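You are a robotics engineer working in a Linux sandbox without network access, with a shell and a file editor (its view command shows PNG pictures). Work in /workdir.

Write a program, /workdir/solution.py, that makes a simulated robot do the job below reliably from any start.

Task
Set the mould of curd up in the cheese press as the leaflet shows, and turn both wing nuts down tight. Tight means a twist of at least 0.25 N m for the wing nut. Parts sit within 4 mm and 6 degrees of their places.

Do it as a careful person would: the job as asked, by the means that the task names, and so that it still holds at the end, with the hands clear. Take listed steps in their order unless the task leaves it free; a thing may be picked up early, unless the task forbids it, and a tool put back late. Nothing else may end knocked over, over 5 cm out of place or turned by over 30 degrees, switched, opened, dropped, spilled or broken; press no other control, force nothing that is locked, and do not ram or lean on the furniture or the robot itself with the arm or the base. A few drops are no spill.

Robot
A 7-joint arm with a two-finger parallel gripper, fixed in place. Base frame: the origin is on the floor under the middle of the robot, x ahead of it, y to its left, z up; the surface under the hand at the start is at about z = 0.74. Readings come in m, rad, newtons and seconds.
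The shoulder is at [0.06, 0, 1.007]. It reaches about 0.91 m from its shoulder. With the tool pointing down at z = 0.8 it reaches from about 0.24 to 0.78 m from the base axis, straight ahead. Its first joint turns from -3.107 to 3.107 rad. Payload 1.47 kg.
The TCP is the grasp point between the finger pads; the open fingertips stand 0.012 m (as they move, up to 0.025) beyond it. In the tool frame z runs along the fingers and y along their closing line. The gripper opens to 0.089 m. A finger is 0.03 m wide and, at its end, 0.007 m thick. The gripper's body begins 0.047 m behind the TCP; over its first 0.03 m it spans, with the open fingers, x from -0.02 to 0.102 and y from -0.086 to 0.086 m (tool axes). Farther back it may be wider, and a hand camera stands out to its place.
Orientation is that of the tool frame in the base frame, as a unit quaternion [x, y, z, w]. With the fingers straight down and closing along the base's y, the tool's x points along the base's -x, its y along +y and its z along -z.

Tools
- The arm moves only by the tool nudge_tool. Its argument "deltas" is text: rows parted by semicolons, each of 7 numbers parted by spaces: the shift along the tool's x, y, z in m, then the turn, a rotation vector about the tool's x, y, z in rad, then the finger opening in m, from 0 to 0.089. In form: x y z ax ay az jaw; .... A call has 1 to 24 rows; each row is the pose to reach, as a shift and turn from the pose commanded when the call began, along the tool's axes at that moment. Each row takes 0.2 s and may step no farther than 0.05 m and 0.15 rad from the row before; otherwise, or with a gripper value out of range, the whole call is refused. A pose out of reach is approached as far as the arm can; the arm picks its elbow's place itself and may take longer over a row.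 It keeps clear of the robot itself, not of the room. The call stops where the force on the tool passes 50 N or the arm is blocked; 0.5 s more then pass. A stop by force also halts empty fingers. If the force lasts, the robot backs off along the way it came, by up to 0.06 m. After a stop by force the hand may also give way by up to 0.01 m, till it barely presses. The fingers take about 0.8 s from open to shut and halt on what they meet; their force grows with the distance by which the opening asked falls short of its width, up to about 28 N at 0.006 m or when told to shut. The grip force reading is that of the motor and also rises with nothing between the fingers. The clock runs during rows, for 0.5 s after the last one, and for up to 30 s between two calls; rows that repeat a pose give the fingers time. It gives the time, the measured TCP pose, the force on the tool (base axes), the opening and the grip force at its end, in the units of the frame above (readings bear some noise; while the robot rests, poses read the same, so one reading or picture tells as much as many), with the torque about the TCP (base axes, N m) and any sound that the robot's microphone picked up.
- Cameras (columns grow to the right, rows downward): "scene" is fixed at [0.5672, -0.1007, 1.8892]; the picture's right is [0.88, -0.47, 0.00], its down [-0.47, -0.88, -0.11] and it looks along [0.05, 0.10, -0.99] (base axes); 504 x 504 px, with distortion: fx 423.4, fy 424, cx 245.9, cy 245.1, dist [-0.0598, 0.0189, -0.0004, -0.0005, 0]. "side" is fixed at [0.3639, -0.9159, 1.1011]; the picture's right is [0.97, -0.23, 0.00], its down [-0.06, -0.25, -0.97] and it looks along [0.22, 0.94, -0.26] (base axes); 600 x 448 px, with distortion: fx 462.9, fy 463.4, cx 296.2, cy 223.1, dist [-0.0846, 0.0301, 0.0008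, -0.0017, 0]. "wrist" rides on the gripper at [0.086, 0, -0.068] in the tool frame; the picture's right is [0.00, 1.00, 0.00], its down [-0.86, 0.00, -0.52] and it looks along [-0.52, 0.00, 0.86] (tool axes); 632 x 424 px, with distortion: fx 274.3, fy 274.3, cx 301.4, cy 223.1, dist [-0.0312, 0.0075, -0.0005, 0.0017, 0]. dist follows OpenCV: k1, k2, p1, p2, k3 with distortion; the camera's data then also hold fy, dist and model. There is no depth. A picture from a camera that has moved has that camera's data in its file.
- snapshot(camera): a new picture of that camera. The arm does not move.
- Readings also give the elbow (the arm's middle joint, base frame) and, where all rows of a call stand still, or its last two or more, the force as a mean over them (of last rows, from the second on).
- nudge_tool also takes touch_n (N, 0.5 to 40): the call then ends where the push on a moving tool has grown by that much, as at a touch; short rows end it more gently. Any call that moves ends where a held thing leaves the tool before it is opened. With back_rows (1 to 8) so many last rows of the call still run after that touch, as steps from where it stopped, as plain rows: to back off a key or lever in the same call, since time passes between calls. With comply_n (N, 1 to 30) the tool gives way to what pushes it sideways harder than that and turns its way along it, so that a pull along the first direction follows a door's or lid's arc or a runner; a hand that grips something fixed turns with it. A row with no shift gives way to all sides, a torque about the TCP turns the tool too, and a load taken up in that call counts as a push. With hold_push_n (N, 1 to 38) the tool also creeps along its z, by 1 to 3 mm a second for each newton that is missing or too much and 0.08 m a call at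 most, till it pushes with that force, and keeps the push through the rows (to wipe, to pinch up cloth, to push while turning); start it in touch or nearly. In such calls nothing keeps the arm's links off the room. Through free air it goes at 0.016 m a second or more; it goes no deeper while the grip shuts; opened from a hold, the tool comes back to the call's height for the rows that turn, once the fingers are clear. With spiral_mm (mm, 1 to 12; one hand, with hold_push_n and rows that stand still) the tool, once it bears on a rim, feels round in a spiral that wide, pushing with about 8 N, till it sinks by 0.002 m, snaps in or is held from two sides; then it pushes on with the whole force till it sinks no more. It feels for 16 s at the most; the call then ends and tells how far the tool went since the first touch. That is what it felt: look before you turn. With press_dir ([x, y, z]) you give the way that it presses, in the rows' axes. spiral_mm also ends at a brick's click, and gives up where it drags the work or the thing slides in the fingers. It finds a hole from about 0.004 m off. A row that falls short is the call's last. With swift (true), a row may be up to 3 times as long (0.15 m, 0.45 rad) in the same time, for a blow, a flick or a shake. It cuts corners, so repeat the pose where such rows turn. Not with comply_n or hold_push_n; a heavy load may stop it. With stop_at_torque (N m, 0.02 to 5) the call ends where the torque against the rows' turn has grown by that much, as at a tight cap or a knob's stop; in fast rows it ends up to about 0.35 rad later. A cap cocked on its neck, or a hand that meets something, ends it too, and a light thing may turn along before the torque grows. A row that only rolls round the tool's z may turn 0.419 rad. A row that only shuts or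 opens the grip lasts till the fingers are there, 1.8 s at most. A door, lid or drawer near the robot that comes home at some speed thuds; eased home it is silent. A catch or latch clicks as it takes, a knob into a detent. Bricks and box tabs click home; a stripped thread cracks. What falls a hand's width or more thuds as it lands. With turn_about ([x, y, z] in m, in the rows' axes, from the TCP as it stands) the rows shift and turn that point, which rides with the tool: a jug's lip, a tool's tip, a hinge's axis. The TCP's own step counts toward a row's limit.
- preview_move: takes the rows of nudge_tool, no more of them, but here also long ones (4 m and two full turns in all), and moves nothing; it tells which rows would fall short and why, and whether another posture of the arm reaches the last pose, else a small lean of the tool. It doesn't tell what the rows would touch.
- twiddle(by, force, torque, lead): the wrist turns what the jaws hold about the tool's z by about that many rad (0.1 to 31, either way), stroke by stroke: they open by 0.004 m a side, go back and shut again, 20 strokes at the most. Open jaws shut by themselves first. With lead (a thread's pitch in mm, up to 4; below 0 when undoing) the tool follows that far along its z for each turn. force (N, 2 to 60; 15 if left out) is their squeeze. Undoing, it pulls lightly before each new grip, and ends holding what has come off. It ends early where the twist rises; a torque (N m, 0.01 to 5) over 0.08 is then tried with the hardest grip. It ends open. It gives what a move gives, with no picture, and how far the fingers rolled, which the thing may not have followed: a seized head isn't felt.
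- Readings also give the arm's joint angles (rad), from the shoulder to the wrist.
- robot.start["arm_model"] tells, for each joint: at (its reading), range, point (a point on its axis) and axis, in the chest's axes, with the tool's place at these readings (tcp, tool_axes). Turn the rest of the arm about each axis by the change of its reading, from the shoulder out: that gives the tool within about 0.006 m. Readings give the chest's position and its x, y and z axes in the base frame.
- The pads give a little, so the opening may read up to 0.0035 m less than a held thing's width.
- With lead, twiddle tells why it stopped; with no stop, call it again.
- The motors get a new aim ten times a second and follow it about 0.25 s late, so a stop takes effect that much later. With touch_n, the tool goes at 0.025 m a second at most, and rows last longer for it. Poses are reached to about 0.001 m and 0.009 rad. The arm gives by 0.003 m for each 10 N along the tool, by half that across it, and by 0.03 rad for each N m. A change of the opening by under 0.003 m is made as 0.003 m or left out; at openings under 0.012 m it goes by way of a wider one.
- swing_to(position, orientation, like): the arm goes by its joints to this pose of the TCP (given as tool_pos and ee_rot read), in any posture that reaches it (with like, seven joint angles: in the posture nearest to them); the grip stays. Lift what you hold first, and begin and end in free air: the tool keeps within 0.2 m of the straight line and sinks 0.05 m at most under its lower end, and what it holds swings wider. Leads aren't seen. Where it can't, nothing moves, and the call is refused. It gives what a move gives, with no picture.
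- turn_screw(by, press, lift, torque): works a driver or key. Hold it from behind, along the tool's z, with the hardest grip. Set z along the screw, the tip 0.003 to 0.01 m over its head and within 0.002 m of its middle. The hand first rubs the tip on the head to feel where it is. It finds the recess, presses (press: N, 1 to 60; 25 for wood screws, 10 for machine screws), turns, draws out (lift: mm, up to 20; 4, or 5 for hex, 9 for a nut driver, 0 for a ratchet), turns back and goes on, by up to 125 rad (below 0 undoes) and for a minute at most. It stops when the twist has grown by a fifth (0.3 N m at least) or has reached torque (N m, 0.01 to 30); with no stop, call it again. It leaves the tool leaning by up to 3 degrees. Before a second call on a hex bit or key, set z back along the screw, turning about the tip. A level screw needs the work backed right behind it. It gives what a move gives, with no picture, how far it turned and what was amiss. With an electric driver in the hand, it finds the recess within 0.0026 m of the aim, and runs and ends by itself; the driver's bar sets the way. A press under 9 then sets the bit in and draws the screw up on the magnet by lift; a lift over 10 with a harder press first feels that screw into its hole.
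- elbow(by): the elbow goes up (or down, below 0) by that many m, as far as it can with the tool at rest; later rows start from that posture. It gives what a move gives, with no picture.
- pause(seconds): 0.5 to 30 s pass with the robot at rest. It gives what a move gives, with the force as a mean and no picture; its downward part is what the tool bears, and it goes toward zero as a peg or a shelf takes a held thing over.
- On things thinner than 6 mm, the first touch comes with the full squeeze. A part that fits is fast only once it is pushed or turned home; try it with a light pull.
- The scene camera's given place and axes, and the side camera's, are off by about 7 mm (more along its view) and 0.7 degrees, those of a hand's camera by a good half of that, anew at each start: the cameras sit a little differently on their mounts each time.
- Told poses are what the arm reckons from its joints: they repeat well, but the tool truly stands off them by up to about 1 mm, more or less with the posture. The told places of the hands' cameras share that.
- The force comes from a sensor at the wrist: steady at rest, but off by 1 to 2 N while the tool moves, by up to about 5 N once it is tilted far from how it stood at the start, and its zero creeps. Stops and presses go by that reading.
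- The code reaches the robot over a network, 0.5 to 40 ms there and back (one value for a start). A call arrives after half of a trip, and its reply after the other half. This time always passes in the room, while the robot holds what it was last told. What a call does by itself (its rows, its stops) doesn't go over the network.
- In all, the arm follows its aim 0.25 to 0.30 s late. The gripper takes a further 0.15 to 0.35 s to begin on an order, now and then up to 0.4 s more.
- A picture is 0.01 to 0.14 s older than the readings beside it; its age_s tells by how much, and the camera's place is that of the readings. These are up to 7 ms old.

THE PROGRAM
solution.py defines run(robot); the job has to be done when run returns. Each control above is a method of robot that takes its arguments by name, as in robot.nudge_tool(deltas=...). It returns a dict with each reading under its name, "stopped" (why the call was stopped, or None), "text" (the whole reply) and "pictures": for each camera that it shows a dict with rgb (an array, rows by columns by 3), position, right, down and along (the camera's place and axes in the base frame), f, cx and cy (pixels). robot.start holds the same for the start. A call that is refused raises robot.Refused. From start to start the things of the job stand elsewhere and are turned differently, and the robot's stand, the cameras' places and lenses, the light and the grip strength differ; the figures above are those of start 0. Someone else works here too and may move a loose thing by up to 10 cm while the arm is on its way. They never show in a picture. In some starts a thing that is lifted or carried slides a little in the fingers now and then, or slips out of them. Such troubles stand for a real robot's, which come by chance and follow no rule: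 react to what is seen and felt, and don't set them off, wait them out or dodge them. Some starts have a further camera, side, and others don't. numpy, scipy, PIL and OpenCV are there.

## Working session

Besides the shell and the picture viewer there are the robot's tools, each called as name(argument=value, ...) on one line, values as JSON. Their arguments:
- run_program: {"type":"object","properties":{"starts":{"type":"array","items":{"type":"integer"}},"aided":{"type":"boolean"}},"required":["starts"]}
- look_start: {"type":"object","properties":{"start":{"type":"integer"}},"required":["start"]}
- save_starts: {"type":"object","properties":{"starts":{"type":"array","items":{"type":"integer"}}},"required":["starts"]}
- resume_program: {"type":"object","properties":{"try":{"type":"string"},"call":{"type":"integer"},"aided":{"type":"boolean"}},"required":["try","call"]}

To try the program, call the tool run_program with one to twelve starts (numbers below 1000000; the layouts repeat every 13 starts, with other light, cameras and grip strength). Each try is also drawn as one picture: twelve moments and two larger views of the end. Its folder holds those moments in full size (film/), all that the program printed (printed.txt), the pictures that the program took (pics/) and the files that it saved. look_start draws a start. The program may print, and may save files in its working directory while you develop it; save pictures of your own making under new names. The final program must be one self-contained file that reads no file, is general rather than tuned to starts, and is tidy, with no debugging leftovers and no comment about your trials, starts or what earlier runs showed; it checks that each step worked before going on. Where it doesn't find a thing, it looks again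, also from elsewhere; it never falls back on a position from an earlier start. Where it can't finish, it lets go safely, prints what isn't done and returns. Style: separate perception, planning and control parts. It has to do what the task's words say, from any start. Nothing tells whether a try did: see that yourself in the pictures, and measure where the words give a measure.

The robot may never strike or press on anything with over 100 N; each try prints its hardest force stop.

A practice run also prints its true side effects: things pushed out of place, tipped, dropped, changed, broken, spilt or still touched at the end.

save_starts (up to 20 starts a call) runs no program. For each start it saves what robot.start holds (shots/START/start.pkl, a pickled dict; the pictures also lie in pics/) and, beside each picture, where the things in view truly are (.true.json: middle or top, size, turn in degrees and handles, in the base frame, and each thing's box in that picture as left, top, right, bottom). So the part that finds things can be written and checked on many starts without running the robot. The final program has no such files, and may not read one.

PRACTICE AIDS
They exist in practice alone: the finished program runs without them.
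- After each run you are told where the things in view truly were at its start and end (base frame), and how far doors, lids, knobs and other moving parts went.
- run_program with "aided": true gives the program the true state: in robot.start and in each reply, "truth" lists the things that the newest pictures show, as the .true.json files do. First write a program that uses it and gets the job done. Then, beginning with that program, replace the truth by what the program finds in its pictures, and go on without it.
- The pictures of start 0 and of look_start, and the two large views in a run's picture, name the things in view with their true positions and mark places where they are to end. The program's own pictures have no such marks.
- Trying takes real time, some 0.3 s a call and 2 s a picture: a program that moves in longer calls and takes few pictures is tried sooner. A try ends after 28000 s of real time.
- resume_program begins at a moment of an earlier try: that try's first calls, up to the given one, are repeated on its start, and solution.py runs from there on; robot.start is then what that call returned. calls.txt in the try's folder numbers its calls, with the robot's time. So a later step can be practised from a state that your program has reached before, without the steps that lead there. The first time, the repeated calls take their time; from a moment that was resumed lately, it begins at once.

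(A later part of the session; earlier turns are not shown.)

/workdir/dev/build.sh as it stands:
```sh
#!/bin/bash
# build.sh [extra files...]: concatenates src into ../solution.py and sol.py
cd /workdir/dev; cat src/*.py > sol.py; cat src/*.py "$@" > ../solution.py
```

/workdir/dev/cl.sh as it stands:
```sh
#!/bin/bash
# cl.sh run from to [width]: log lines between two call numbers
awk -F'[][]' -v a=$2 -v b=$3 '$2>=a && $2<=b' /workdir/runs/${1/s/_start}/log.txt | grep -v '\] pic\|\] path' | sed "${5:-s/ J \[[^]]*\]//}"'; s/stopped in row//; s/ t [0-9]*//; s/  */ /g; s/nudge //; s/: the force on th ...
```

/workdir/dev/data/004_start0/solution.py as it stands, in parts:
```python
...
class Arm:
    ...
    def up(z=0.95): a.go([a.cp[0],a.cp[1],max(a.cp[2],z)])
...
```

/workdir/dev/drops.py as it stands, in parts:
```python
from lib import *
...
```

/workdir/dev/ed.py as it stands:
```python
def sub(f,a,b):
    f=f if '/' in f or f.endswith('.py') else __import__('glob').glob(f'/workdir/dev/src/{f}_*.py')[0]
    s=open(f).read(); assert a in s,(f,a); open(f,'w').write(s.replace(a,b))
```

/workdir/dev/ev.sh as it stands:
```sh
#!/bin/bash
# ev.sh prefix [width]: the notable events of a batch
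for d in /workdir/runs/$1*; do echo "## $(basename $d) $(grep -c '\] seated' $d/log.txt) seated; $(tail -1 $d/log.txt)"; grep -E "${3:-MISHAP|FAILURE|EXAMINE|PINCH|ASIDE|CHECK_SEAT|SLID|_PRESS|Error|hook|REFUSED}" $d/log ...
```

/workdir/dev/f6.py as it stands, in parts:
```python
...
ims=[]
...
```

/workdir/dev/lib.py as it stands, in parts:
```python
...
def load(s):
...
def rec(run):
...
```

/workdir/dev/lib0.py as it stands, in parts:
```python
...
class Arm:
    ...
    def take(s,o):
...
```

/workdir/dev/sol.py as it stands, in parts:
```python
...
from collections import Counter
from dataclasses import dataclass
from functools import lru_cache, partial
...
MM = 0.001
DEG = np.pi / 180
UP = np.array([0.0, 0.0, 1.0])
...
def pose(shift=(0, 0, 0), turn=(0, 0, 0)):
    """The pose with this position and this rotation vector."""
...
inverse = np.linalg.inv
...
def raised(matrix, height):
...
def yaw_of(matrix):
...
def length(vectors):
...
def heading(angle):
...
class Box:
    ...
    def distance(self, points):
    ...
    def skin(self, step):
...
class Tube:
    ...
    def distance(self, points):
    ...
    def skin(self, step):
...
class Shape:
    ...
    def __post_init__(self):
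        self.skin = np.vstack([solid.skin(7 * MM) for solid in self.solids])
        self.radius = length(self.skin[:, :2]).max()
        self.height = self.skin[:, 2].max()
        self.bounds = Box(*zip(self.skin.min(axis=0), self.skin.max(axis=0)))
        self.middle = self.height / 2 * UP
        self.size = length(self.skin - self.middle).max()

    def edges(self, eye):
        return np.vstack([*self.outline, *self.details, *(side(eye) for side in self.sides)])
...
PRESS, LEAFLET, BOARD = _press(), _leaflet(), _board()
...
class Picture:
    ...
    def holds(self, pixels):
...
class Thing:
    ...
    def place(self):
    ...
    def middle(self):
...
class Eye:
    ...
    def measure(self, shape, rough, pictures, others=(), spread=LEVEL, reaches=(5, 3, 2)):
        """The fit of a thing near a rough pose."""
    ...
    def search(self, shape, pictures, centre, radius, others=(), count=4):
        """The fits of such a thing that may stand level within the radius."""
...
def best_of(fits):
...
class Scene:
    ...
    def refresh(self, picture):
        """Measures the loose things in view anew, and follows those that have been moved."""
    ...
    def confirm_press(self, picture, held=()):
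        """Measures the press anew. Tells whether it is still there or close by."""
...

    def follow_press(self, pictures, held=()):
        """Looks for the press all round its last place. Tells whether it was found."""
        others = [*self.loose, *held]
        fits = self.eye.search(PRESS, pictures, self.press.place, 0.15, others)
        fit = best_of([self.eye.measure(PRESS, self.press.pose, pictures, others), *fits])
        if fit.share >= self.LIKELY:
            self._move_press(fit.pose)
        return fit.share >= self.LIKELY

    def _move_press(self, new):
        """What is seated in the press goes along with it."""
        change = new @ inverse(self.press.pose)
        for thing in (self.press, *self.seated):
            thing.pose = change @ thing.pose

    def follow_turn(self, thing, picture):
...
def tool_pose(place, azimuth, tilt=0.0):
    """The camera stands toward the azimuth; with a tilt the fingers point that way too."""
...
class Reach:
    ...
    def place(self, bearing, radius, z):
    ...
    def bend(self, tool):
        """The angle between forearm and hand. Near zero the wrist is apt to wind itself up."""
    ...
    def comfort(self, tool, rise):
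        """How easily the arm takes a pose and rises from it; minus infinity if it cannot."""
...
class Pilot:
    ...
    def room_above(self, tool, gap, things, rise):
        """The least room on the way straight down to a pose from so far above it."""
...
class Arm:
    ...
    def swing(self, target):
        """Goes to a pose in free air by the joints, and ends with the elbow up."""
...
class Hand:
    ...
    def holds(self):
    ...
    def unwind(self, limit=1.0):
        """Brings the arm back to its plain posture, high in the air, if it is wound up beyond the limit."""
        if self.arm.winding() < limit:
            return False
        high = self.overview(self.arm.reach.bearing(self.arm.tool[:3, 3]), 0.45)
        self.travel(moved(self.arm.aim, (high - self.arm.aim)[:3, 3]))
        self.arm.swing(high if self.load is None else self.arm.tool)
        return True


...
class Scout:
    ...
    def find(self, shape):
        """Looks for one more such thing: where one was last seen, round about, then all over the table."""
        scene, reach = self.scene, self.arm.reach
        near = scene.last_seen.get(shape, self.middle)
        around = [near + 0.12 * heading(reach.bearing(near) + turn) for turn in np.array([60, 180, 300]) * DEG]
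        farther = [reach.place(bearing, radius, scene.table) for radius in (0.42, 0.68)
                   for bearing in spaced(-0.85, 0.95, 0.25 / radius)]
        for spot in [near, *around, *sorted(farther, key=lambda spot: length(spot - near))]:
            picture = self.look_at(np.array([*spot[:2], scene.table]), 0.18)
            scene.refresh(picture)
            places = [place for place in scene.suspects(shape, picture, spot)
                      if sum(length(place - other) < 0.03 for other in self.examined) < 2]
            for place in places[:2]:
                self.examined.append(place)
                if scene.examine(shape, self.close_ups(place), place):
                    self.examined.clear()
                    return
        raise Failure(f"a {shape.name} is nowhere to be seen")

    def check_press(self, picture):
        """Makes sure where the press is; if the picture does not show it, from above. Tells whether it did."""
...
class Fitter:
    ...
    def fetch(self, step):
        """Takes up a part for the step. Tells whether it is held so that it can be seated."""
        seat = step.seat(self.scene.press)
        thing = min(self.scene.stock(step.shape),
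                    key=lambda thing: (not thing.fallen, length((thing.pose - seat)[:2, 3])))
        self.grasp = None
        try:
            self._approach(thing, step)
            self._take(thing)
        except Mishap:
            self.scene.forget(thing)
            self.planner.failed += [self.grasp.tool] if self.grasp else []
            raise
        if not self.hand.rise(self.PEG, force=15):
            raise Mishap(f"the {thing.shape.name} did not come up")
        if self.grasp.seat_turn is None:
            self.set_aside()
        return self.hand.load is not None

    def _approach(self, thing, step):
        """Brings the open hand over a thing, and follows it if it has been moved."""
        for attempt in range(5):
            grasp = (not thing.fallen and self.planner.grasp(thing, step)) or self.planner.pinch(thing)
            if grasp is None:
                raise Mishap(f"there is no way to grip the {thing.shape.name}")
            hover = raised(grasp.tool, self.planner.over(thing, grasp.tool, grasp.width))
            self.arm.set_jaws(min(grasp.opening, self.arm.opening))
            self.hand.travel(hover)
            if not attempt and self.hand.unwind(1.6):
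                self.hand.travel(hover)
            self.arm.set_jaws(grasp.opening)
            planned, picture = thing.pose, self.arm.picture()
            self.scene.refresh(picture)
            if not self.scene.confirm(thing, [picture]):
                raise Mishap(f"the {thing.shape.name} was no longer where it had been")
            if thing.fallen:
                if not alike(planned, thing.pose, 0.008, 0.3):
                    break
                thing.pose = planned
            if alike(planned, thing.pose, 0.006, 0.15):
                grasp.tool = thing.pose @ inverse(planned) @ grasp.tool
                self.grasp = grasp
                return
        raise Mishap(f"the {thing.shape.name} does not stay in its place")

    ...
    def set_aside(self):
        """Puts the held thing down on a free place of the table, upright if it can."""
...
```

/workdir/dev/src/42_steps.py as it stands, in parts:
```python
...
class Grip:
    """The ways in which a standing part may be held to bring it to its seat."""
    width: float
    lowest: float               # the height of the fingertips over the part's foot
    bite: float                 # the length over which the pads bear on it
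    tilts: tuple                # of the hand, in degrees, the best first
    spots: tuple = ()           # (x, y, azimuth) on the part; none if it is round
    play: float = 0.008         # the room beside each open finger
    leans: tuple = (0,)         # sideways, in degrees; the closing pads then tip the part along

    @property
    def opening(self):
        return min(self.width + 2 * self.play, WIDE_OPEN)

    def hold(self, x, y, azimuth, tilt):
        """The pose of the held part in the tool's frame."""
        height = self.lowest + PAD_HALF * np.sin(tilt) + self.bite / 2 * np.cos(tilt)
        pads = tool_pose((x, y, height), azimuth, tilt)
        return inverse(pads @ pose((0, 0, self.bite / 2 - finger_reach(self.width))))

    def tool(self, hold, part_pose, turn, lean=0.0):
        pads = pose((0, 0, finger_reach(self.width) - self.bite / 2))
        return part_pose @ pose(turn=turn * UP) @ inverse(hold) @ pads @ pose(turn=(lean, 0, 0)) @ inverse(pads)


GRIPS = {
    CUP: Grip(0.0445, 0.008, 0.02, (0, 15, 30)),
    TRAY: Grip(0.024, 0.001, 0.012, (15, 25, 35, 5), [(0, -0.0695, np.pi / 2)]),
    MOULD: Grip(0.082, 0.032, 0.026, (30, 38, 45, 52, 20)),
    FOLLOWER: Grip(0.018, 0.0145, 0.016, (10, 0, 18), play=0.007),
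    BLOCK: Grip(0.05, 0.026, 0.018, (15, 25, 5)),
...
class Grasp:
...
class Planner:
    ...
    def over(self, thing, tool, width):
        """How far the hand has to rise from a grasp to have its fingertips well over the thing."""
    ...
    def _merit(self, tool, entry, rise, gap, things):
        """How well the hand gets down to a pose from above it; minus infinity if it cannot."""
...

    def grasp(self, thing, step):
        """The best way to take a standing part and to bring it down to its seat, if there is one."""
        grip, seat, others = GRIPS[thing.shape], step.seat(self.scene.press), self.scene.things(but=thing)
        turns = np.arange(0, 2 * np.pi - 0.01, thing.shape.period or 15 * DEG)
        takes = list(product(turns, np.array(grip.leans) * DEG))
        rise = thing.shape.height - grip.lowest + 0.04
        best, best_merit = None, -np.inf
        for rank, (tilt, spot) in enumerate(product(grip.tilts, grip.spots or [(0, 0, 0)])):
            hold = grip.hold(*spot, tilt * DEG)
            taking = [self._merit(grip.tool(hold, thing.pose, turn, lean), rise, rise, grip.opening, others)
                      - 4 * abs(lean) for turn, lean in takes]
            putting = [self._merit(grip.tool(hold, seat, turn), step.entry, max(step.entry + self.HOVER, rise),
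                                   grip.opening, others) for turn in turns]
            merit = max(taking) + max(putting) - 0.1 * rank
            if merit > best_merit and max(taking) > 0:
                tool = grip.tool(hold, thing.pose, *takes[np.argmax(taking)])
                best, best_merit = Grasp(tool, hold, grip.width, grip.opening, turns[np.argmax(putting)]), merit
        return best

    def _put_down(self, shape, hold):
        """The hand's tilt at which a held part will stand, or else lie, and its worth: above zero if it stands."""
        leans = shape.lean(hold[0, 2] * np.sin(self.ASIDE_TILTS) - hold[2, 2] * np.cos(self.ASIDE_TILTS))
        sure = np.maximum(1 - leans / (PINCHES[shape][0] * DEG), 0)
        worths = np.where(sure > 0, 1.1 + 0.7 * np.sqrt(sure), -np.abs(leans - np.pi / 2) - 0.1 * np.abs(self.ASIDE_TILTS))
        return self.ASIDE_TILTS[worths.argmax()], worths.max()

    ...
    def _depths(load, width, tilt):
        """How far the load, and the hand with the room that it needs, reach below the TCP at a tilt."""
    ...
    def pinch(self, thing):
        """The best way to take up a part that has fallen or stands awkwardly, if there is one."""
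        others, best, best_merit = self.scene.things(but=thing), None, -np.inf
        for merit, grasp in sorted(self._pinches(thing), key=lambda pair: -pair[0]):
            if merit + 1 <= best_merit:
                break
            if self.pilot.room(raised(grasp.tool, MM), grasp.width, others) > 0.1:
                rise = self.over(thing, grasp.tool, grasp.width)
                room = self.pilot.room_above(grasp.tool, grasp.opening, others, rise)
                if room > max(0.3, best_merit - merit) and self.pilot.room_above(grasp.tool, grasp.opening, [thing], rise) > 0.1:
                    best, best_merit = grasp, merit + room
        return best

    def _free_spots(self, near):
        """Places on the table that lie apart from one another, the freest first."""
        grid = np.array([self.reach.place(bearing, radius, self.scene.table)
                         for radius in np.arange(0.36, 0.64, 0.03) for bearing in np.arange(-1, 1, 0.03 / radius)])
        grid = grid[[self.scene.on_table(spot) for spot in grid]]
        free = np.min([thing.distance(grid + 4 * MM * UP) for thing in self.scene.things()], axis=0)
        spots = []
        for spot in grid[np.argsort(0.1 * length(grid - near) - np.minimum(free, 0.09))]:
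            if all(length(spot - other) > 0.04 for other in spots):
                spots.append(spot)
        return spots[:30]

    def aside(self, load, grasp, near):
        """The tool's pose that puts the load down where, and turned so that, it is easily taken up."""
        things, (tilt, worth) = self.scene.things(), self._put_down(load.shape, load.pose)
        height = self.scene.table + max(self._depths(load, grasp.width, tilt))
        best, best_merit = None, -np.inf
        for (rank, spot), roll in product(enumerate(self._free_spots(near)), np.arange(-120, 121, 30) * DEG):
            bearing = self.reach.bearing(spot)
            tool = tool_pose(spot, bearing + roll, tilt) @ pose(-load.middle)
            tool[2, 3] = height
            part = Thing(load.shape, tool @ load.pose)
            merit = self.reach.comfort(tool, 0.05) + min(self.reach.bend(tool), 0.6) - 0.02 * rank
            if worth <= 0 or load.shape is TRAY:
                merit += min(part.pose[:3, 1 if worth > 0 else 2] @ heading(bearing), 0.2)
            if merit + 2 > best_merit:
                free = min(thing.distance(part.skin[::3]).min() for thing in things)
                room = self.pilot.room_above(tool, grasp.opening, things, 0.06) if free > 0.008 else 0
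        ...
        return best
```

View /workdir/view/a.png

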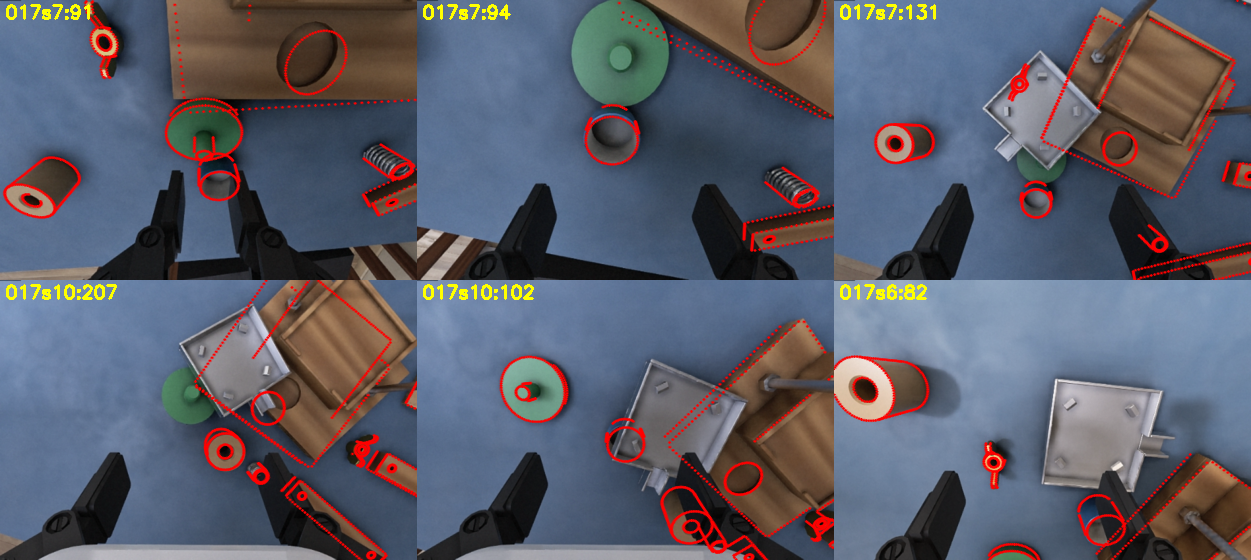

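```bash
cd /workdir/dev; python3 - <<'E'
from ed import sub
sub('36','''    def follow_press(self, pictures, held=()):
        """Looks for the press all round its last place. Tells whether it was found."""
        others = [*self.loose, *held]
        fits = self.eye.search(PRESS, pictures, self.press.place, 0.15, others)
        fit = best_of([self.eye.measure(PRESS, self.press.pose, pictures, others), *fits])
''','''    def follow_press(self, pictures, held=()):
        """Looks for the press all round its last place. Tells whether it was found."""
        others = [*self.loose, *held]
        roughs = [fit.pose for fit in self.eye.search(PRESS, pictures, self.press.place, 0.15, others)]
        fit = best_of(self.eye.measure(PRESS, rough, pictures, others + self._filling(rough))
                      for rough in (self.press.pose, *roughs))
''')
sub('36','''    def _move_press(self, new):
        """What is seated in the press goes along with it."""
        change = new @ inverse(self.press.pose)
        for thing in (self.press, *self.seated):
            thing.pose = change @ thing.pose
''','''    def _filling(self, new):
        """The seated parts as they would stand with the press in a new pose."""
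        return [Thing(thing.shape, new @ inverse(self.press.pose) @ thing.pose) for thing in self.seated]

    def _move_press(self, new):
        for thing, shifted in zip(self.seated, self._filling(new)):
            thing.pose = shifted.pose
        self.press.pose = new
''')
sub('60','''            scene.refresh(picture)
            places = [place''','''            if length((spot - scene.press.place)[:2]) < 0.22 and not scene.confirm_press(picture):
                self.check_press(picture)
            scene.refresh(picture)
            places = [place''')
s=open('src/42_steps.py').read()
a=s.index('    def grasp(self'); b=s.index('    def _put_down(self')
s=s[:a]+'''    def _takes(self, thing):
        """For each hold in which a standing part can be taken up: its merit, the tool's pose and the hold."""
        grip, others = GRIPS[thing.shape], self.scene.things(but=thing)
        rise = thing.shape.height - grip.lowest + 0.04
        for rank, (tilt, spot) in enumerate(product(grip.tilts, grip.spots)):
            hold, takes = grip.hold(*spot, tilt * DEG), []
            for turn, lean in product(thing.shape.turns, np.array(grip.leans) * DEG):
                tool = grip.tool(hold, thing.pose, turn, lean)
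                takes.append((self._merit(tool, rise, rise, grip.opening, others) - 4 * abs(lean), tool))
            merit, tool = max(takes, key=lambda take: take[0])
            if merit > 0:
                yield merit - 0.1 * rank, tool, hold

    def grasp(self, thing, step):
        """The best way to take a standing part and to bring it down to its seat, if there is one."""
        grip, seat, others = GRIPS[thing.shape], step.seat(self.scene.press), self.scene.things(but=thing)
        rise, turns = max(step.entry + self.HOVER, thing.shape.height - grip.lowest + 0.04), thing.shape.turns
        best, best_merit = None, -np.inf
        for merit, tool, hold in self._takes(thing):
            putting = [self._merit(grip.tool(hold, seat, turn), step.entry, rise, grip.opening, others)
                       for turn in turns]
            if merit + max(putting) > best_merit:
                best = Grasp(tool, hold, grip.width, grip.opening, turns[np.argmax(putting)])
                best_merit = merit + max(putting)
        return best

'''+s[b:]
a=s.index('    def aside(self')
s=s[:a]+'''    def _room_aside(self, part, tool, opening, stands):
        """How free a part would be where it is put aside; minus infinity if it could not be taken up again."""
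        things = self.scene.things()
        free = min(thing.distance(part.skin[::3]).min() for thing in things)
        room = self.pilot.room_above(tool, opening, things, 0.06) if free > 0.008 else 0
        upright = Thing(part.shape, pose((*part.middle[:2], self.scene.table), yaw_of(part.pose) * UP))
        if room < 0.5 or stands and not any(self._takes(upright)):
            return -np.inf
        return room + min(free / 0.05, 1)

    def aside(self, load, grasp, near):
        """The tool's pose that puts the load down where, and turned so that, it is easily taken up."""
        tilt, worth = self._put_down(load.shape, load.pose)
        height, options = self.scene.table + max(self._depths(load, grasp.width, tilt)), []
        for (rank, spot), roll in product(enumerate(self._free_spots(near)), np.arange(-120, 121, 30) * DEG):
            bearing = self.reach.bearing(spot)
            tool = tool_pose(spot, bearing + roll, tilt) @ pose(-load.middle)
            tool[2, 3] = height
            part = Thing(load.shape, tool @ load.pose)
            merit = self.reach.comfort(tool, 0.05) + min(self.reach.bend(tool), 0.6) - 0.02 * rank
            outward = 0 if worth > 0 else min(part.pose[:3, 2] @ heading(bearing), 0.2)
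            options.append((merit + outward, tool, part))
        best, best_merit = None, -np.inf
        for merit, tool, part in sorted(options, key=lambda option: -option[0]):
            if merit + 2 > best_merit:
                merit += self._room_aside(part, tool, grasp.opening, worth > 0)
                best, best_merit = (tool, merit) if merit > best_merit else (best, best_merit)
        return best


'''
open('src/42_steps.py','w').write(s)
sub('42','np.arange(0.36, 0.64, 0.03)','np.arange(0.36, 0.7, 0.03)')
sub('42',"spots: tuple = ()           # (x, y, azimuth) on the part; none if it is round","spots: tuple = ((0, 0, 0),) # (x, y, azimuth) on the part")
sub('42','''            if self.pilot.room(raised(grasp.tool, MM), grasp.width, others) > 0.1:
                rise = self.over(thing, grasp.tool, grasp.width)
                room = self.pilot.room_above(grasp.tool, grasp.opening, others, rise)
                if room > max(0.3, best_merit - merit) and self.pilot.room_above(grasp.tool, grasp.opening, [thing], rise) > 0.1:
                    best, best_merit = grasp, merit + room
''','''            if self.pilot.room(raised(grasp.tool, MM), grasp.width, others) < 0.1:
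                continue
            rise = self.over(thing, grasp.tool, grasp.width)
            room = self.pilot.room_above(grasp.tool, grasp.opening, others, rise)
            if room > max(0.3, best_merit - merit):
                if self.pilot.room_above(raised(grasp.tool, -3 * MM), grasp.opening, [thing], rise) > 0.1:
                    best, best_merit = grasp, merit + room
''')
sub('20','''        self.size = length(self.skin - self.middle).max()
''','''        self.size = length(self.skin - self.middle).max()
        self.turns = np.arange(0, 2 * np.pi - 0.01, self.period or 15 * DEG)
''')
sub('50','''        self.arm.swing(high if self.load is None else self.arm.tool)
        return True
''','''        for height in 0, 0.08:
            with suppress(Mishap):
                self.arm.swing(raised(high, height))
                break
        return True
''')
sub('10','from dataclasses import','from contextlib import suppress\nfrom dataclasses import')
sub('60','''            hand.unwind(1.6)
            self.set_aside()
            return False
''','''            try:
                self.set_aside()
            except Mishap:
                hand.unwind(1.6 if hand.holds() else np.inf)
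                raise
            return False
''')
E
./build.sh dbg.py; python3 f7.py 017 | cut -c1-150; python3 e7.py all 3 | tail -15 | cut -c1-150
```

```text
10 35 spring 90 tilt -15 w 0.04 tipz 0.0 [-10.   0.  18.] zaxis [-0.  1. -0.] -> 0 sure -0.0 fall 0 lean 90 0.6s
10 40 spring 90 tilt -28 w 0.0225 tipz -0.0 [-1.  0. 22.] zaxis [-0.9  0.   0.5] -> 62 sure 1.8 fall 0 lean 0 0.2s
10 59 ng nut 90 tilt 0 w 0.022 tipz 3.5 [10.  1. 17.] zaxis [ 0.  1. -0.] -> 0 sure -0.0 fall 0 lean 90 0.1s
10 64 ng nut 90 tilt 0 w 0.051 tipz 0.0 [-10.  -0.  12.] zaxis [ 1.  0. -0.] -> 65 sure 1.5 fall 0 lean 25 0.1s
10 84  block 89 tilt -15 w 0.05 tipz 13.2 [-5.  0. 17.] zaxis [-1.   0.   0.2] -> 65 sure 1.6 fall 0 lean 11 0.2s
10 103 y tray 8 tilt 0 w 0.003 tipz 40.8 [-0. 54. 21.] zaxis [ 0.  0. -1.] -> 2 sure 1.8 fall 0 lean 0 0.4s
t6 35 spring 90 tilt -28 w 0.0225 tipz -0.0 [-1. -0. 20.] zaxis [ 0.9 -0.  -0.5] -> 62 sure 1.8 fall 0 lean 0 0.2s
t6 71 y tray 18 tilt 15 w 0.003 tipz 26.1 [ 0. 54. 21.] zaxis [-0.1  0.  -1. ] -> -3 sure 1.8 fall 0 lean 0 0.3s
t7 14 ng nut 90 tilt 15 w 0.022 tipz 11.3 [ 0.  2. 22.] zaxis [ 0.  1. -0.] -> 0 sure -0.0 fall 0 lean 90 0.5s
t7 19 ng nut 90 tilt 0 w 0.051 tipz 0.0 [-10.   0.  12.] zaxis [ 1. -0. -0.] -> 65 sure 1.5 fall 0 lean 25 0.1s
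t7 45 spring 89 tilt -28 w 0.0225 tipz 4.5 [ 4. -0. 23.] zaxis [-0.9  0.   0.5] -> 63 sure 1.8 fall 0 lean 0 0.2s
t7 72 ng nut 164 tilt 45 w 0.021 tipz 14.6 [-14.   0.  19.] zaxis [-0.9  0.   0.5] -> -25 sure -0.1 fall 0 lean 96 0.2s
t7 91 llower 17 tilt 0 w 0.018 tipz 22.1 [ 7.  0. 20.] zaxis [-0.3  0.  -1. ] -> -17 sure 1.8 fall 0 lean 0 0.5s
t8 29 spring 89 tilt -28 w 0.0225 tipz -0.0 [-1. -0. 22.] zaxis [ 0.9  0.  -0.5] -> 61 sure 1.8 fall 0 lean 0 0.2s
t8 48 ng nut 89 tilt 0 w 0.022 tipz 3.1 [ 0. -2. 17.] zaxis [-0. -1. -0.] -> 0 sure -0.0 fall 0 lean 90 0.2s
t8 53 ng nut 89 tilt 0 w 0.051 tipz 0.0 [-10.   0.  11.] zaxis [ 1. -0. -0.] -> 65 sure 1.5 fall 0 lean 24 0.1s
t8 86 y tray 14 tilt 0 w 0.003 tipz 32.1 [  1. -54.  21.] zaxis [-0.1 -0.  -1. ] -> -8 sure 1.8 fall 0 lean 0 0.4s
t8 105 ey cup 90 tilt 45 w 0.0445 tipz 12.6 [-13.   0.  12.] zaxis [-0.7  0.  -0.7] -> -25 sure 1.5 fall 0 lean 20 0.3s
t8 124 llower 20 tilt 0 w 0.018 tipz 23.3 [ 7.  0. 20.] zaxis [-0.3  0.  -0.9] -> -20 sure 1.8 fall 0 lean 0 0.5s
0.15394271791521605 0.6487856882775086
start 3 15
  ey cup t 0 roll  0.0  0.1 bend  0.5  0.6 sp 154 rm 1.0 1.0 0.3s | 0.25 z0.09 rm 0.35 0.2s
  y tray t15 roll -0.5  0.1 bend  0.4  0.3 sp 181 rm 1.0 1.0 0.0s | 0.50 z0.12 rm 1.00 0.4s | 0.81 z0.30 rm 1.00 0.6s
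  mould  t30 roll -0.4  0.1 bend  0.4  0.1 sp  90 rm 1.0 0.6 0.4s | 0.57 z0.29 rm 1.00 0.6s | 0.79 z0.15 rm 0.85 1.0s
  llower t10 roll -0.1  0.1 bend  0.3  0.7 sp 222 rm 1.0 0.9 0.3s | 0.49 z0.29 rm 1.00 0.5s | 0.54 z0.19 rm 1.00 0.7s
   block t 5 roll  0.0 -1.0 bend  0.8  0.9 sp  80 rm 1.0 1.0 0.3s | 0.52 z0.29 rm 1.00 0.6s | 0.70 z0.21 rm 1.00 0.8s
  ss bar t 0 roll -1.4 -1.4 bend  0.5  1.0 sp 208 rm 1.0 1.0 0.1s | 0.41 z0.24 rm 1.00 0.5s | 0.55 z0.30 rm 1.00 0.6s
  spring t20 roll  0.1 -0.1 bend  0.4  0.6 sp 138 rm 1.0 1.0 0.6s | 0.36 z0.29 rm 1.00 0.3s | 1.01 z0.32 rm 1.00 0.7s
  spring t20 roll -0.1 -0.0 bend  0.4  0.6 sp 118 rm 1.0 1.0 0.7s | 0.47 z0.29 rm 1.00 0.6s | 0.37 z0.32 rm 1.00 0.3s
  ss bar t 0 roll -1.3 -1.4 bend  0.7  1.2 sp 155 rm 1.0 1.0 0.1s | 0.38 z0.29 rm 1.00 0.3s | 0.48 z0.30 rm 1.00 0.6s
  washer t 0 roll  0.1 -0.1 bend  0.9  1.2 sp  84 rm 1.0 1.0 0.4s | 0.36 z0.29 rm 1.00 0.3s | 0.97 z0.30 rm 1.00 0.7s
  washer t 0 roll -0.0 -0.0 bend  1.0  1.2 sp  58 rm 1.0 1.0 0.4s | 0.51 z0.29 rm 1.00 0.7s | 0.40 z0.30 rm 1.00 0.3s
  ng nut t 0 roll -1.1  1.5 bend  1.1  1.3 sp  15 rm 1.0 1.0 0.0s | 0.40 z0.29 rm 1.00 0.5s | 1.07 z0.30 rm 1.00 1.0s
  ng nut t 0 roll -1.0 -1.3 bend  1.2  1.3 sp  12 rm 1.0 1.0 0.0s | 0.60 z0.30 rm 1.00 0.7s | 0.49 z0.30 rm 1.00 0.6s
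```

```bash
cd /workdir/dev; python3 - <<'E'
from ed import sub
sub('60',"< 0.22 and not scene.confirm_press(picture):","< 0.22:")
E
./build.sh dbg.py; rm -rf src_ctx6a; cp -r src src_ctx6a
```

```text
(no output)
```

run_program(starts=[14,15,16,18,19,20], aided=true)

```text
start 14: the program ran to its end; ended at 897 s after 458 calls; force stops 0; side effects: none; picture: runs/018_start14/film.png
truly, at the start (base frame, m): cheese press base middle [0.665, 0.02, 0.864], turned -106.0 degrees; whey cup middle [0.48, 0.068, 0.757], turned -106.0 degrees; whey tray middle [0.773, 0.236, 0.749], turned -66.0 degrees; cheese mould middle [0.677, 0.39, 0.776], turned -78.0 degrees; mould follower middle [0.486, 0.297, 0.758], turned -93.0 degrees; pusher block middle [0.474, 0.383, 0.764], turned -79.0 degrees; press bar middle [0.4, -0.104, 0.748], turned -111.0 degrees; press spring middle [0.735, -0.162, 0.768], turned -98.0 degrees; thrust washer middle [0.69, -0.181, 0.752], turned -98.0 degrees; press bar middle [0.493, -0.203, 0.748], turned -88.0 degrees; press spring middle [0.727, -0.216, 0.768], turned -98.0 degrees; thrust washer middle [0.681, -0.24, 0.752], turned -98.0 degrees; wing nut middle [0.719, -0.301, 0.761], turned -98.0 degrees; wing nut middle [0.67, -0.329, 0.761], turned -98.0 degrees; peg board middle [0.705, -0.244, 0.752], turned -98.0 degrees
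truly, at the end (base frame, m): cheese press base middle [0.664, 0.021, 0.864], turned -106.0 degrees; whey cup middle [0.607, 0.036, 0.772], turned -137.0 degrees; whey tray middle [0.68, 0.017, 0.801], turned -105.0 degrees; cheese mould middle [0.693, 0.013, 0.832], turned -154.0 degrees; mould follower middle [0.693, 0.013, 0.856], turned -124.0 degrees; pusher block middle [0.694, 0.013, 0.874], turned -80.0 degrees; press bar middle [0.692, 0.013, 0.961], turned -106.0 degrees; press spring middle [0.714, 0.093, 0.933], turned -114.0 degrees; thrust washer middle [0.714, 0.092, 0.973], turned -70.0 degrees; press bar middle [0.692, 0.013, 0.905], turned 75.0 degrees; press spring middle [0.67, -0.066, 0.934], turned -83.0 degrees; thrust washer middle [0.67, -0.066, 0.973], turned -82.0 degrees; wing nut middle [0.715, 0.092, 0.991], turned 26.0 degrees; wing nut middle [0.67, -0.066, 0.991], turned 74.0 degrees
The press is set up and both wing nuts are tight.

start 15: the program ran to its end; ended at 994 s after 536 calls; force stops 0; side effects: none; picture: runs/018_start15/film.png
truly, at the start (base frame, m): cheese press base middle [0.62, 0.09, 0.864], turned -74.0 degrees; whey cup middle [0.43, 0.242, 0.757], turned -81.0 degrees; whey tray middle [0.649, 0.316, 0.749], turned -80.0 degrees; cheese mould middle [0.681, 0.477, 0.776], turned -117.0 degrees; mould follower middle [0.408, 0.335, 0.758], turned -69.0 degrees; pusher block middle [0.447, 0.494, 0.764], turned -96.0 degrees; press bar middle [0.485, -0.178, 0.748], turned -100.0 degrees; press spring middle [0.707, -0.093, 0.768], turned -85.0 degrees; thrust washer middle [0.667, -0.121, 0.752], turned -85.0 degrees; press bar middle [0.58, -0.17, 0.748], turned -85.0 degrees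; press spring middle [0.712, -0.147, 0.768], turned -85.0 degrees; thrust washer middle [0.672, -0.181, 0.752], turned -85.0 degrees; wing nut middle [0.723, -0.232, 0.761], turned -85.0 degrees; wing nut middle [0.681, -0.271, 0.761], turned -85.0 degrees
truly, at the end (base frame, m): cheese press base middle [0.619, 0.09, 0.864], turned -74.0 degrees; whey cup middle [0.564, 0.074, 0.772], turned -114.0 degrees; whey tray middle [0.636, 0.094, 0.801], turned -74.0 degrees; cheese mould middle [0.649, 0.098, 0.831], turned -162.0 degrees; mould follower middle [0.649, 0.098, 0.855], turned -83.0 degrees; pusher block middle [0.649, 0.098, 0.873], turned 175.0 degrees; press bar middle [0.648, 0.098, 0.961], turned -75.0 degrees; press spring middle [0.625, 0.176, 0.933], turned -69.0 degrees; thrust washer middle [0.626, 0.177, 0.973], turned -56.0 degrees; press bar middle [0.649, 0.098, 0.905], turned -74.0 degrees; press spring middle [0.669, 0.019, 0.934], turned -72.0 degrees; thrust washer middle [0.67, 0.019, 0.973], turned -71.0 degrees; wing nut middle [0.626, 0.177, 0.99], turned -48.0 degrees; wing nut middle [0.67, 0.019, 0.991], turned 92.0 degrees
Trying again: the whey cup was not between the fingers.
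Trying again: the mould did not go down to its seat.
The press is set up and both wing nuts are tight.

start 16: the program ran to its end; ended at 550 s after 247 calls; force stops 0; side effects: none; picture: runs/018_start16/film.png
truly, at the start (base frame, m): cheese press base middle [0.558, 0.1, 0.864], turned -74.0 degrees; whey cup middle [0.392, 0.193, 0.757], turned -89.0 degrees; whey tray middle [0.626, 0.317, 0.749], turned -87.0 degrees; cheese mould middle [0.638, 0.454, 0.776], turned -74.0 degrees; mould follower middle [0.403, 0.359, 0.758], turned -123.0 degrees; pusher block middle [0.539, 0.464, 0.764], turned -74.0 degrees; press bar middle [0.468, -0.149, 0.748], turned -103.0 degrees; press spring middle [0.725, -0.094, 0.768], turned -79.0 degrees; thrust washer middle [0.688, -0.127, 0.752], turned -79.0 degrees; press bar middle [0.596, -0.176, 0.748], turned -96.0 degrees; press spring middle [0.735, -0.148, 0.768], turned -79.0 degrees; thrust washer middle [0.7, -0.186, 0.752], turned -79.0 degrees; wing nut middle [0.756, -0.231, 0.761], turned -79.0 degrees; wing nut middle [0.718, -0.274, 0.761], turned -79.0 degrees
truly, at the end (base frame, m): cheese press base middle [0.558, 0.1, 0.864], turned -74.0 degrees; whey cup middle [0.503, 0.08, 0.779], turned -114.0 degrees; whey tray middle [0.626, 0.317, 0.749], turned -87.0 degrees; cheese mould middle [0.638, 0.454, 0.776], turned -74.0 degrees; mould follower middle [0.403, 0.359, 0.758], turned -123.0 degrees; pusher block middle [0.539, 0.464, 0.764], turned -74.0 degrees; press bar middle [0.468, -0.149, 0.748], turned -103.0 degrees; press spring middle [0.725, -0.094, 0.768], turned -79.0 degrees; thrust washer middle [0.688, -0.127, 0.752], turned -79.0 degrees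; press bar middle [0.596, -0.176, 0.748], turned -96.0 degrees; press spring middle [0.735, -0.148, 0.768], turned -79.0 degrees; thrust washer middle [0.7, -0.186, 0.752], turned -79.0 degrees; wing nut middle [0.756, -0.231, 0.761], turned -79.0 degrees; wing nut middle [0.718, -0.274, 0.761], turned -79.0 degrees; peg board middle [0.723, -0.181, 0.752], turned -79.0 degrees; leaflet middle [0.906, -0.266, 0.873], turned -86.0 degrees
Trying again: the arm was stopped on its way (stopped in row 5: the held thing left the tool; the commanded pose is now the measured one).
Not done, since a whey cup is nowhere to be seen: whey cup not seated, whey tray not seated, mould not seated, follower not seated, pusher block not seated, press bar not seated, spring not seated, spring not seated, press bar not seated, washer not seated, washer not seated, wing nut not seated, wing nut not seated, wing nuts not tight.

start 18: the program ran to its end; ended at 1028 s after 523 calls; force stops 0; side effects: none; picture: runs/018_start18/film.png
truly, at the start (base frame, m): cheese press base middle [0.554, 0.201, 0.864], turned -91.0 degrees; whey cup middle [0.488, 0.393, 0.757], turned -73.0 degrees; whey tray middle [0.601, 0.446, 0.749], turned -77.0 degrees; cheese mould middle [0.617, 0.576, 0.776], turned -71.0 degrees; mould follower middle [0.387, 0.365, 0.758], turned -52.0 degrees; pusher block middle [0.46, 0.563, 0.764], turned -77.0 degrees; press bar middle [0.533, -0.098, 0.748], turned -46.0 degrees; press spring middle [0.732, 0.05, 0.768], turned -83.0 degrees; thrust washer middle [0.693, 0.02, 0.752], turned -83.0 degrees; press bar middle [0.63, -0.054, 0.748], turned -74.0 degrees; press spring middle [0.739, -0.005, 0.768], turned -83.0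 degrees; thrust washer middle [0.701, -0.039, 0.752], turned -83.0 degrees; wing nut middle [0.753, -0.088, 0.761], turned -83.0 degrees; wing nut middle [0.713, -0.129, 0.761], turned -83.0 degrees; peg board middle [0.725, -0.037, 0.752], turned -83.0 degrees
truly, at the end (base frame, m): cheese press base middle [0.554, 0.201, 0.864], turned -91.0 degrees; whey cup middle [0.496, 0.202, 0.772], turned -120.0 degrees; whey tray middle [0.572, 0.2, 0.801], turned -91.0 degrees; cheese mould middle [0.585, 0.199, 0.832], turned -117.0 degrees; mould follower middle [0.585, 0.198, 0.855], turned -83.0 degrees; pusher block middle [0.585, 0.199, 0.873], turned -78.0 degrees; press bar middle [0.584, 0.199, 0.961], turned 89.0 degrees; press spring middle [0.587, 0.28, 0.933], turned 54.0 degrees; thrust washer middle [0.585, 0.282, 0.973], turned -37.0 degrees; press bar middle [0.585, 0.199, 0.905], turned 89.0 degrees; press spring middle [0.583, 0.116, 0.934], turned -69.0 degrees; thrust washer middle [0.582, 0.118, 0.973], turned -61.0 degrees; wing nut middle [0.585, 0.282, 0.99], turned -7.0 degrees; wing nut middle [0.583, 0.118, 0.991], turned 98.0 degrees
Trying again: the fingers met something at the whey tray.
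Trying again: the arm was stopped on its way (stopped in row 24: the held thing left the tool; the commanded pose is now the measured one).
The press is set up and both wing nuts are tight.

start 19: the program ran to its end; ended at 911 s after 472 calls; force stops 0; side effects: none; picture: runs/018_start19/film.png
truly, at the start (base frame, m): cheese press base middle [0.573, 0.094, 0.864], turned -86.0 degrees; whey cup middle [0.524, 0.247, 0.757], turned -101.0 degrees; whey tray middle [0.678, 0.327, 0.749], turned -93.0 degrees; cheese mould middle [0.644, 0.451, 0.776], turned -87.0 degrees; mould follower middle [0.398, 0.275, 0.758], turned -105.0 degrees; pusher block middle [0.529, 0.509, 0.764], turned -59.0 degrees; press bar middle [0.441, -0.144, 0.748], turned -96.0 degrees; press spring middle [0.723, -0.078, 0.768], turned -91.0 degrees; thrust washer middle [0.681, -0.103, 0.752], turned -91.0 degrees; press bar middle [0.548, -0.169, 0.748], turned -68.0 degrees; press spring middle [0.723, -0.133, 0.768], turned -91.0 degrees; thrust washer middle [0.68, -0.163, 0.752], turned -91.0 degrees; wing nut middle [0.726, -0.218, 0.761], turned -91.0 degrees; wing nut middle [0.68, -0.253, 0.761], turned -91.0 degrees; peg board middle [0.704, -0.163, 0.752], turned -91.0 degrees
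truly, at the end (base frame, m): cheese press base middle [0.573, 0.094, 0.864], turned -87.0 degrees; whey cup middle [0.515, 0.09, 0.772], turned -122.0 degrees; whey tray middle [0.59, 0.095, 0.801], turned -86.0 degrees; cheese mould middle [0.604, 0.095, 0.832], turned -144.0 degrees; mould follower middle [0.604, 0.095, 0.855], turned -131.0 degrees; pusher block middle [0.603, 0.095, 0.873], turned -41.0 degrees; press bar middle [0.602, 0.095, 0.961], turned 93.0 degrees; press spring middle [0.597, 0.177, 0.933], turned -88.0 degrees; thrust washer middle [0.598, 0.177, 0.973], turned -57.0 degrees; press bar middle [0.603, 0.095, 0.905], turned 93.0 degrees; press spring middle [0.608, 0.013, 0.934], turned -72.0 degrees; thrust washer middle [0.607, 0.014, 0.974], turned -57.0 degrees; wing nut middle [0.598, 0.177, 0.99], turned -54.0 degrees; wing nut middle [0.608, 0.014, 0.991], turned 119.0 degrees
The press is set up and both wing nuts are tight.

start 20: the program ran to its end; ended at 946 s after 497 calls; force stops 0; side effects: none; picture: runs/018_start20/film.png
truly, at the start (base frame, m): cheese press base middle [0.579, -0.053, 0.864], turned -103.0 degrees; whey cup middle [0.43, 0.064, 0.757], turned -113.0 degrees; whey tray middle [0.728, 0.147, 0.749], turned -121.0 degrees; cheese mould middle [0.773, 0.31, 0.776], turned -106.0 degrees; mould follower middle [0.576, 0.236, 0.758], turned -91.0 degrees; pusher block middle [0.477, 0.262, 0.764], turned -75.0 degrees; press bar middle [0.352, -0.221, 0.748], turned -65.0 degrees; press spring middle [0.668, -0.274, 0.768], turned -100.0 degrees; thrust washer middle [0.622, -0.291, 0.752], turned -100.0 degrees; press bar middle [0.52, -0.327, 0.748], turned -89.0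 degrees; press spring middle [0.659, -0.328, 0.768], turned -100.0 degrees; thrust washer middle [0.612, -0.35, 0.752], turned -100.0 degrees; wing nut middle [0.648, -0.412, 0.761], turned -100.0 degrees; wing nut middle [0.598, -0.439, 0.761], turned -100.0 degrees
truly, at the end (base frame, m): cheese press base middle [0.579, -0.052, 0.864], turned -103.0 degrees; whey cup middle [0.523, -0.039, 0.772], turned -142.0 degrees; whey tray middle [0.595, -0.056, 0.801], turned -103.0 degrees; cheese mould middle [0.609, -0.059, 0.832], turned -149.0 degrees; mould follower middle [0.609, -0.059, 0.855], turned -119.0 degrees; pusher block middle [0.608, -0.059, 0.873], turned -58.0 degrees; press bar middle [0.608, -0.06, 0.961], turned 77.0 degrees; press spring middle [0.626, 0.02, 0.933], turned -68.0 degrees; thrust washer middle [0.626, 0.02, 0.973], turned -69.0 degrees; press bar middle [0.607, -0.06, 0.905], turned 77.0 degrees; press spring middle [0.589, -0.139, 0.933], turned -83.0 degrees; thrust washer middle [0.589, -0.139, 0.973], turned -83.0 degrees; wing nut middle [0.627, 0.021, 0.991], turned -14.0 degrees; wing nut middle [0.59, -0.139, 0.991], turned 43.0 degrees
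Trying again: the whey cup was not between the fingers.
The press is set up and both wing nuts are tight.
```

```bash
cd /workdir/dev; python3 -c "
from lib import *
for s in (14,15,16,18,19,20): rec(f'018_start{s}')"; ./ev.sh 018 125 "MISHAP|FAILURE|EXAMINE.*fallen|PINCH|ASIDE|CHECK_SEAT|SLID|_PRESS|Error|hook|REFUSED|UNWOUND" 8; ./cl.sh 018s16 24 36 130 | grep -v "^\[[0-9]*\] [0-9]"; for s in 14 15 18 19 20; do grep -h '\] stroke' /workdir/runs/018_start$s/log.txt | tail -7 | awk '{printf "%s %s %s | ", ($3<0?"a":"b"),$5,$7}'; echo; done; python3 f6.py 018 s16:13 s16:17 s16:16 s16:12
```

```text
## 018_start14 11 seated; [458] cpu 37 real 1371
## 018_start15 11 seated; [536] cpu 62 real 1464
[25] MISHAP the whey cup was not between the fingers 
[36] EXAMINE pic 12 fallen False lean 0 [354.9 235.5 755.3] err[-0.1 -0.5 -1.7] 0.76 1.00 0.82 3s
[106] MISHAP the mould did not go down to its seat 
[107] ASIDE ('tilt 30 roll -1.0 bend 0.7 spare 163', ([585.7, 288.1, 792. ]), 0) 0.2s
[119] EXAMINE pic 30 fallen False lean 0 [585.1 288.3 774.8] err[ 0.2 -1.7 -1.2] 0.92 0.88 0.89 3s
[147] UNWOUND [ 0.2 -0.5 0. 2. 0. 1.2 0. ]
## 018_start16 0 seated; [247] cpu 256 real 612
[33] MISHAP ( 5: the held thing left the tool; the commanded pose is now the measured one) 
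[42] CHECK_SEAT whey cup False
[197] UNWOUND [-1.3 -0.5 -0. 2. -0. 1.2 0. ]
[246] FAILURE a whey cup is nowhere to be seen
## 018_start18 11 seated; [523] cpu 63 real 1457
[45] MISHAP the fingers met something at the whey tray 
[56] EXAMINE pic 16 fallen False lean 0 [526.8 462.9 749.2] err[ 1.2 -0.3 0.2] yaw -0.0 0.97 0.93 0.95 4s
[191] MISHAP ( 24: the held thing left the tool; the commanded pose is now the measured one) 
[195] UNWOUND [ 0.6 -0.5 0. 2. 0. 1.2 -0. ]
[206] EXAMINE pic 49 fallen True lean 89 [544.5 375.5 751.5] err[ 1.4 -0.6 -0.6] TILT 90 0.51 0.90 0.99 2s
[206] PINCH spring ('tilt -28 roll 2.3 bend 0.5 spare 171', 0.0225, [1.06, 1.8], ([-1.1, -0. , 21.5])) 0.2s
[217] ASIDE ('tilt 61 roll -1.1 bend 1.0 spare 137', ([518.9, 419.1, 771.7]), 0) 0.2s
[231] EXAMINE pic 54 fallen False lean 0 [536.6 412.8 760.4] err[ 0.8 -0.2 0.4] 0.86 0.69 0.54 1s
## 018_start19 11 seated; [472] cpu 38 real 1403
## 018_start20 11 seated; [497] cpu 49 real 1380
[27] MISHAP the whey cup was not between the fingers 
[38] EXAMINE pic 12 fallen False lean 0 [356.9 90.7 756.5] err[-0.1 -0.3 -0.5] 0.88 0.94 0.88 3s
[135] UNWOUND [-0.1 -0.5 -0. 2. -0. 1.2 -0. ]
[215] UNWOUND [ 0. -0.5 0. 2. 0. 1.2 0. ]
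[27] confirm whey cup 0.74 0.73 d [0.3 0.4 0. ] err[ 0.2 0.1 -0.5]
[29] confirm whey cup 0.68 0.66 d [0.3 0.4 0. ] err[ 0.2 0.1 -0.5]
[32] in_hand whey cup [0. 0. 0.] [0. 0. 0.] 0.57 0.63 0.66 0.08 0.17 err[ 0.7 0.6 -0.2]
[32] confirm_press 0.41 0.37 d [0.1 0.1 0. ] 0.01 err[ 0.7 0.3 -0.5] yaw -0.4
[33] MISHAP the arm was stopped on its way ( 5: the held thing left the tool; the commanded pose is now the measured one) 
b 0.05 991.7 | a 0.03 990.9 | a 0.09 990.1 | b 0.16 990.9 | b 0.37 990.7 | a 0.39 989.7 | b 0.48 990.6 | 
a -0.02 990.1 | a 0.23 989.3 | b 0.15 990.1 | b 0.33 989.3 | a 0.37 989.2 | b 0.46 989.1 | a 0.39 989.1 | 
b 0.0 992.7 | b -0.05 991.9 | a 0.1 991.3 | a 0.53 990.7 | b 0.29 991.2 | b 0.52 991.0 | a 0.37 990.5 | 
b 0.02 991.6 | a 0.05 990.7 | a 0.23 990.0 | b 0.15 990.8 | b 0.42 990.1 | a 0.24 989.8 | a 0.42 989.8 | 
b -0.02 991.9 | a 0.05 991.3 | a 0.06 990.5 | b 0.2 991.1 | b 0.47 990.9 | a 0.36 989.9 | b 0.48 990.8 | 
s16:13 [[(168, 21, 0.75), (169, 17, 0.72), (157, 14, 0.71)], [(77, 2, 0.58), (92, 53, 0.58), (77, 2, 0.58)], [(81, 21, 0.77), (171, 9, 0.75), (170, 7, 0.76)]] [(156, 21, 0.38), (164, 16, 0.34), (156, 21, 0.38), (77, 1, 0.64), (92, 58, 0.37), (77, 1, 0.64), (84, 27, 0.24), (170, 9, 0.4), (172, 10, 0.44)]
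(77, 1, 0.65) [np.float64(0.7), np.float64(0.52), np.float64(0.71)]
s16:17 [[(78, 2, 0.63), (100, 0, 0.87), (101, 1, 0.83)], [(76, 7, 0.66), (75, 7, 0.66), (104, 6, 0.85)], [(106, 23, 0.63), (177, 7, 0.74), (81, 25, 0.71)]] [(78, 1, 0.64), (101, 1, 0.62), (101, 1, 0.61), (78, 1, 0.65), (78, 1, 0.65), (101, 1, 0.61), (106, 20, 0.39), (168, 6, 0.55), (83, 19, 0.29)]
(78, 1, 0.65) [np.float64(0.64), np.float64(0.71), np.float64(0.62)]
```

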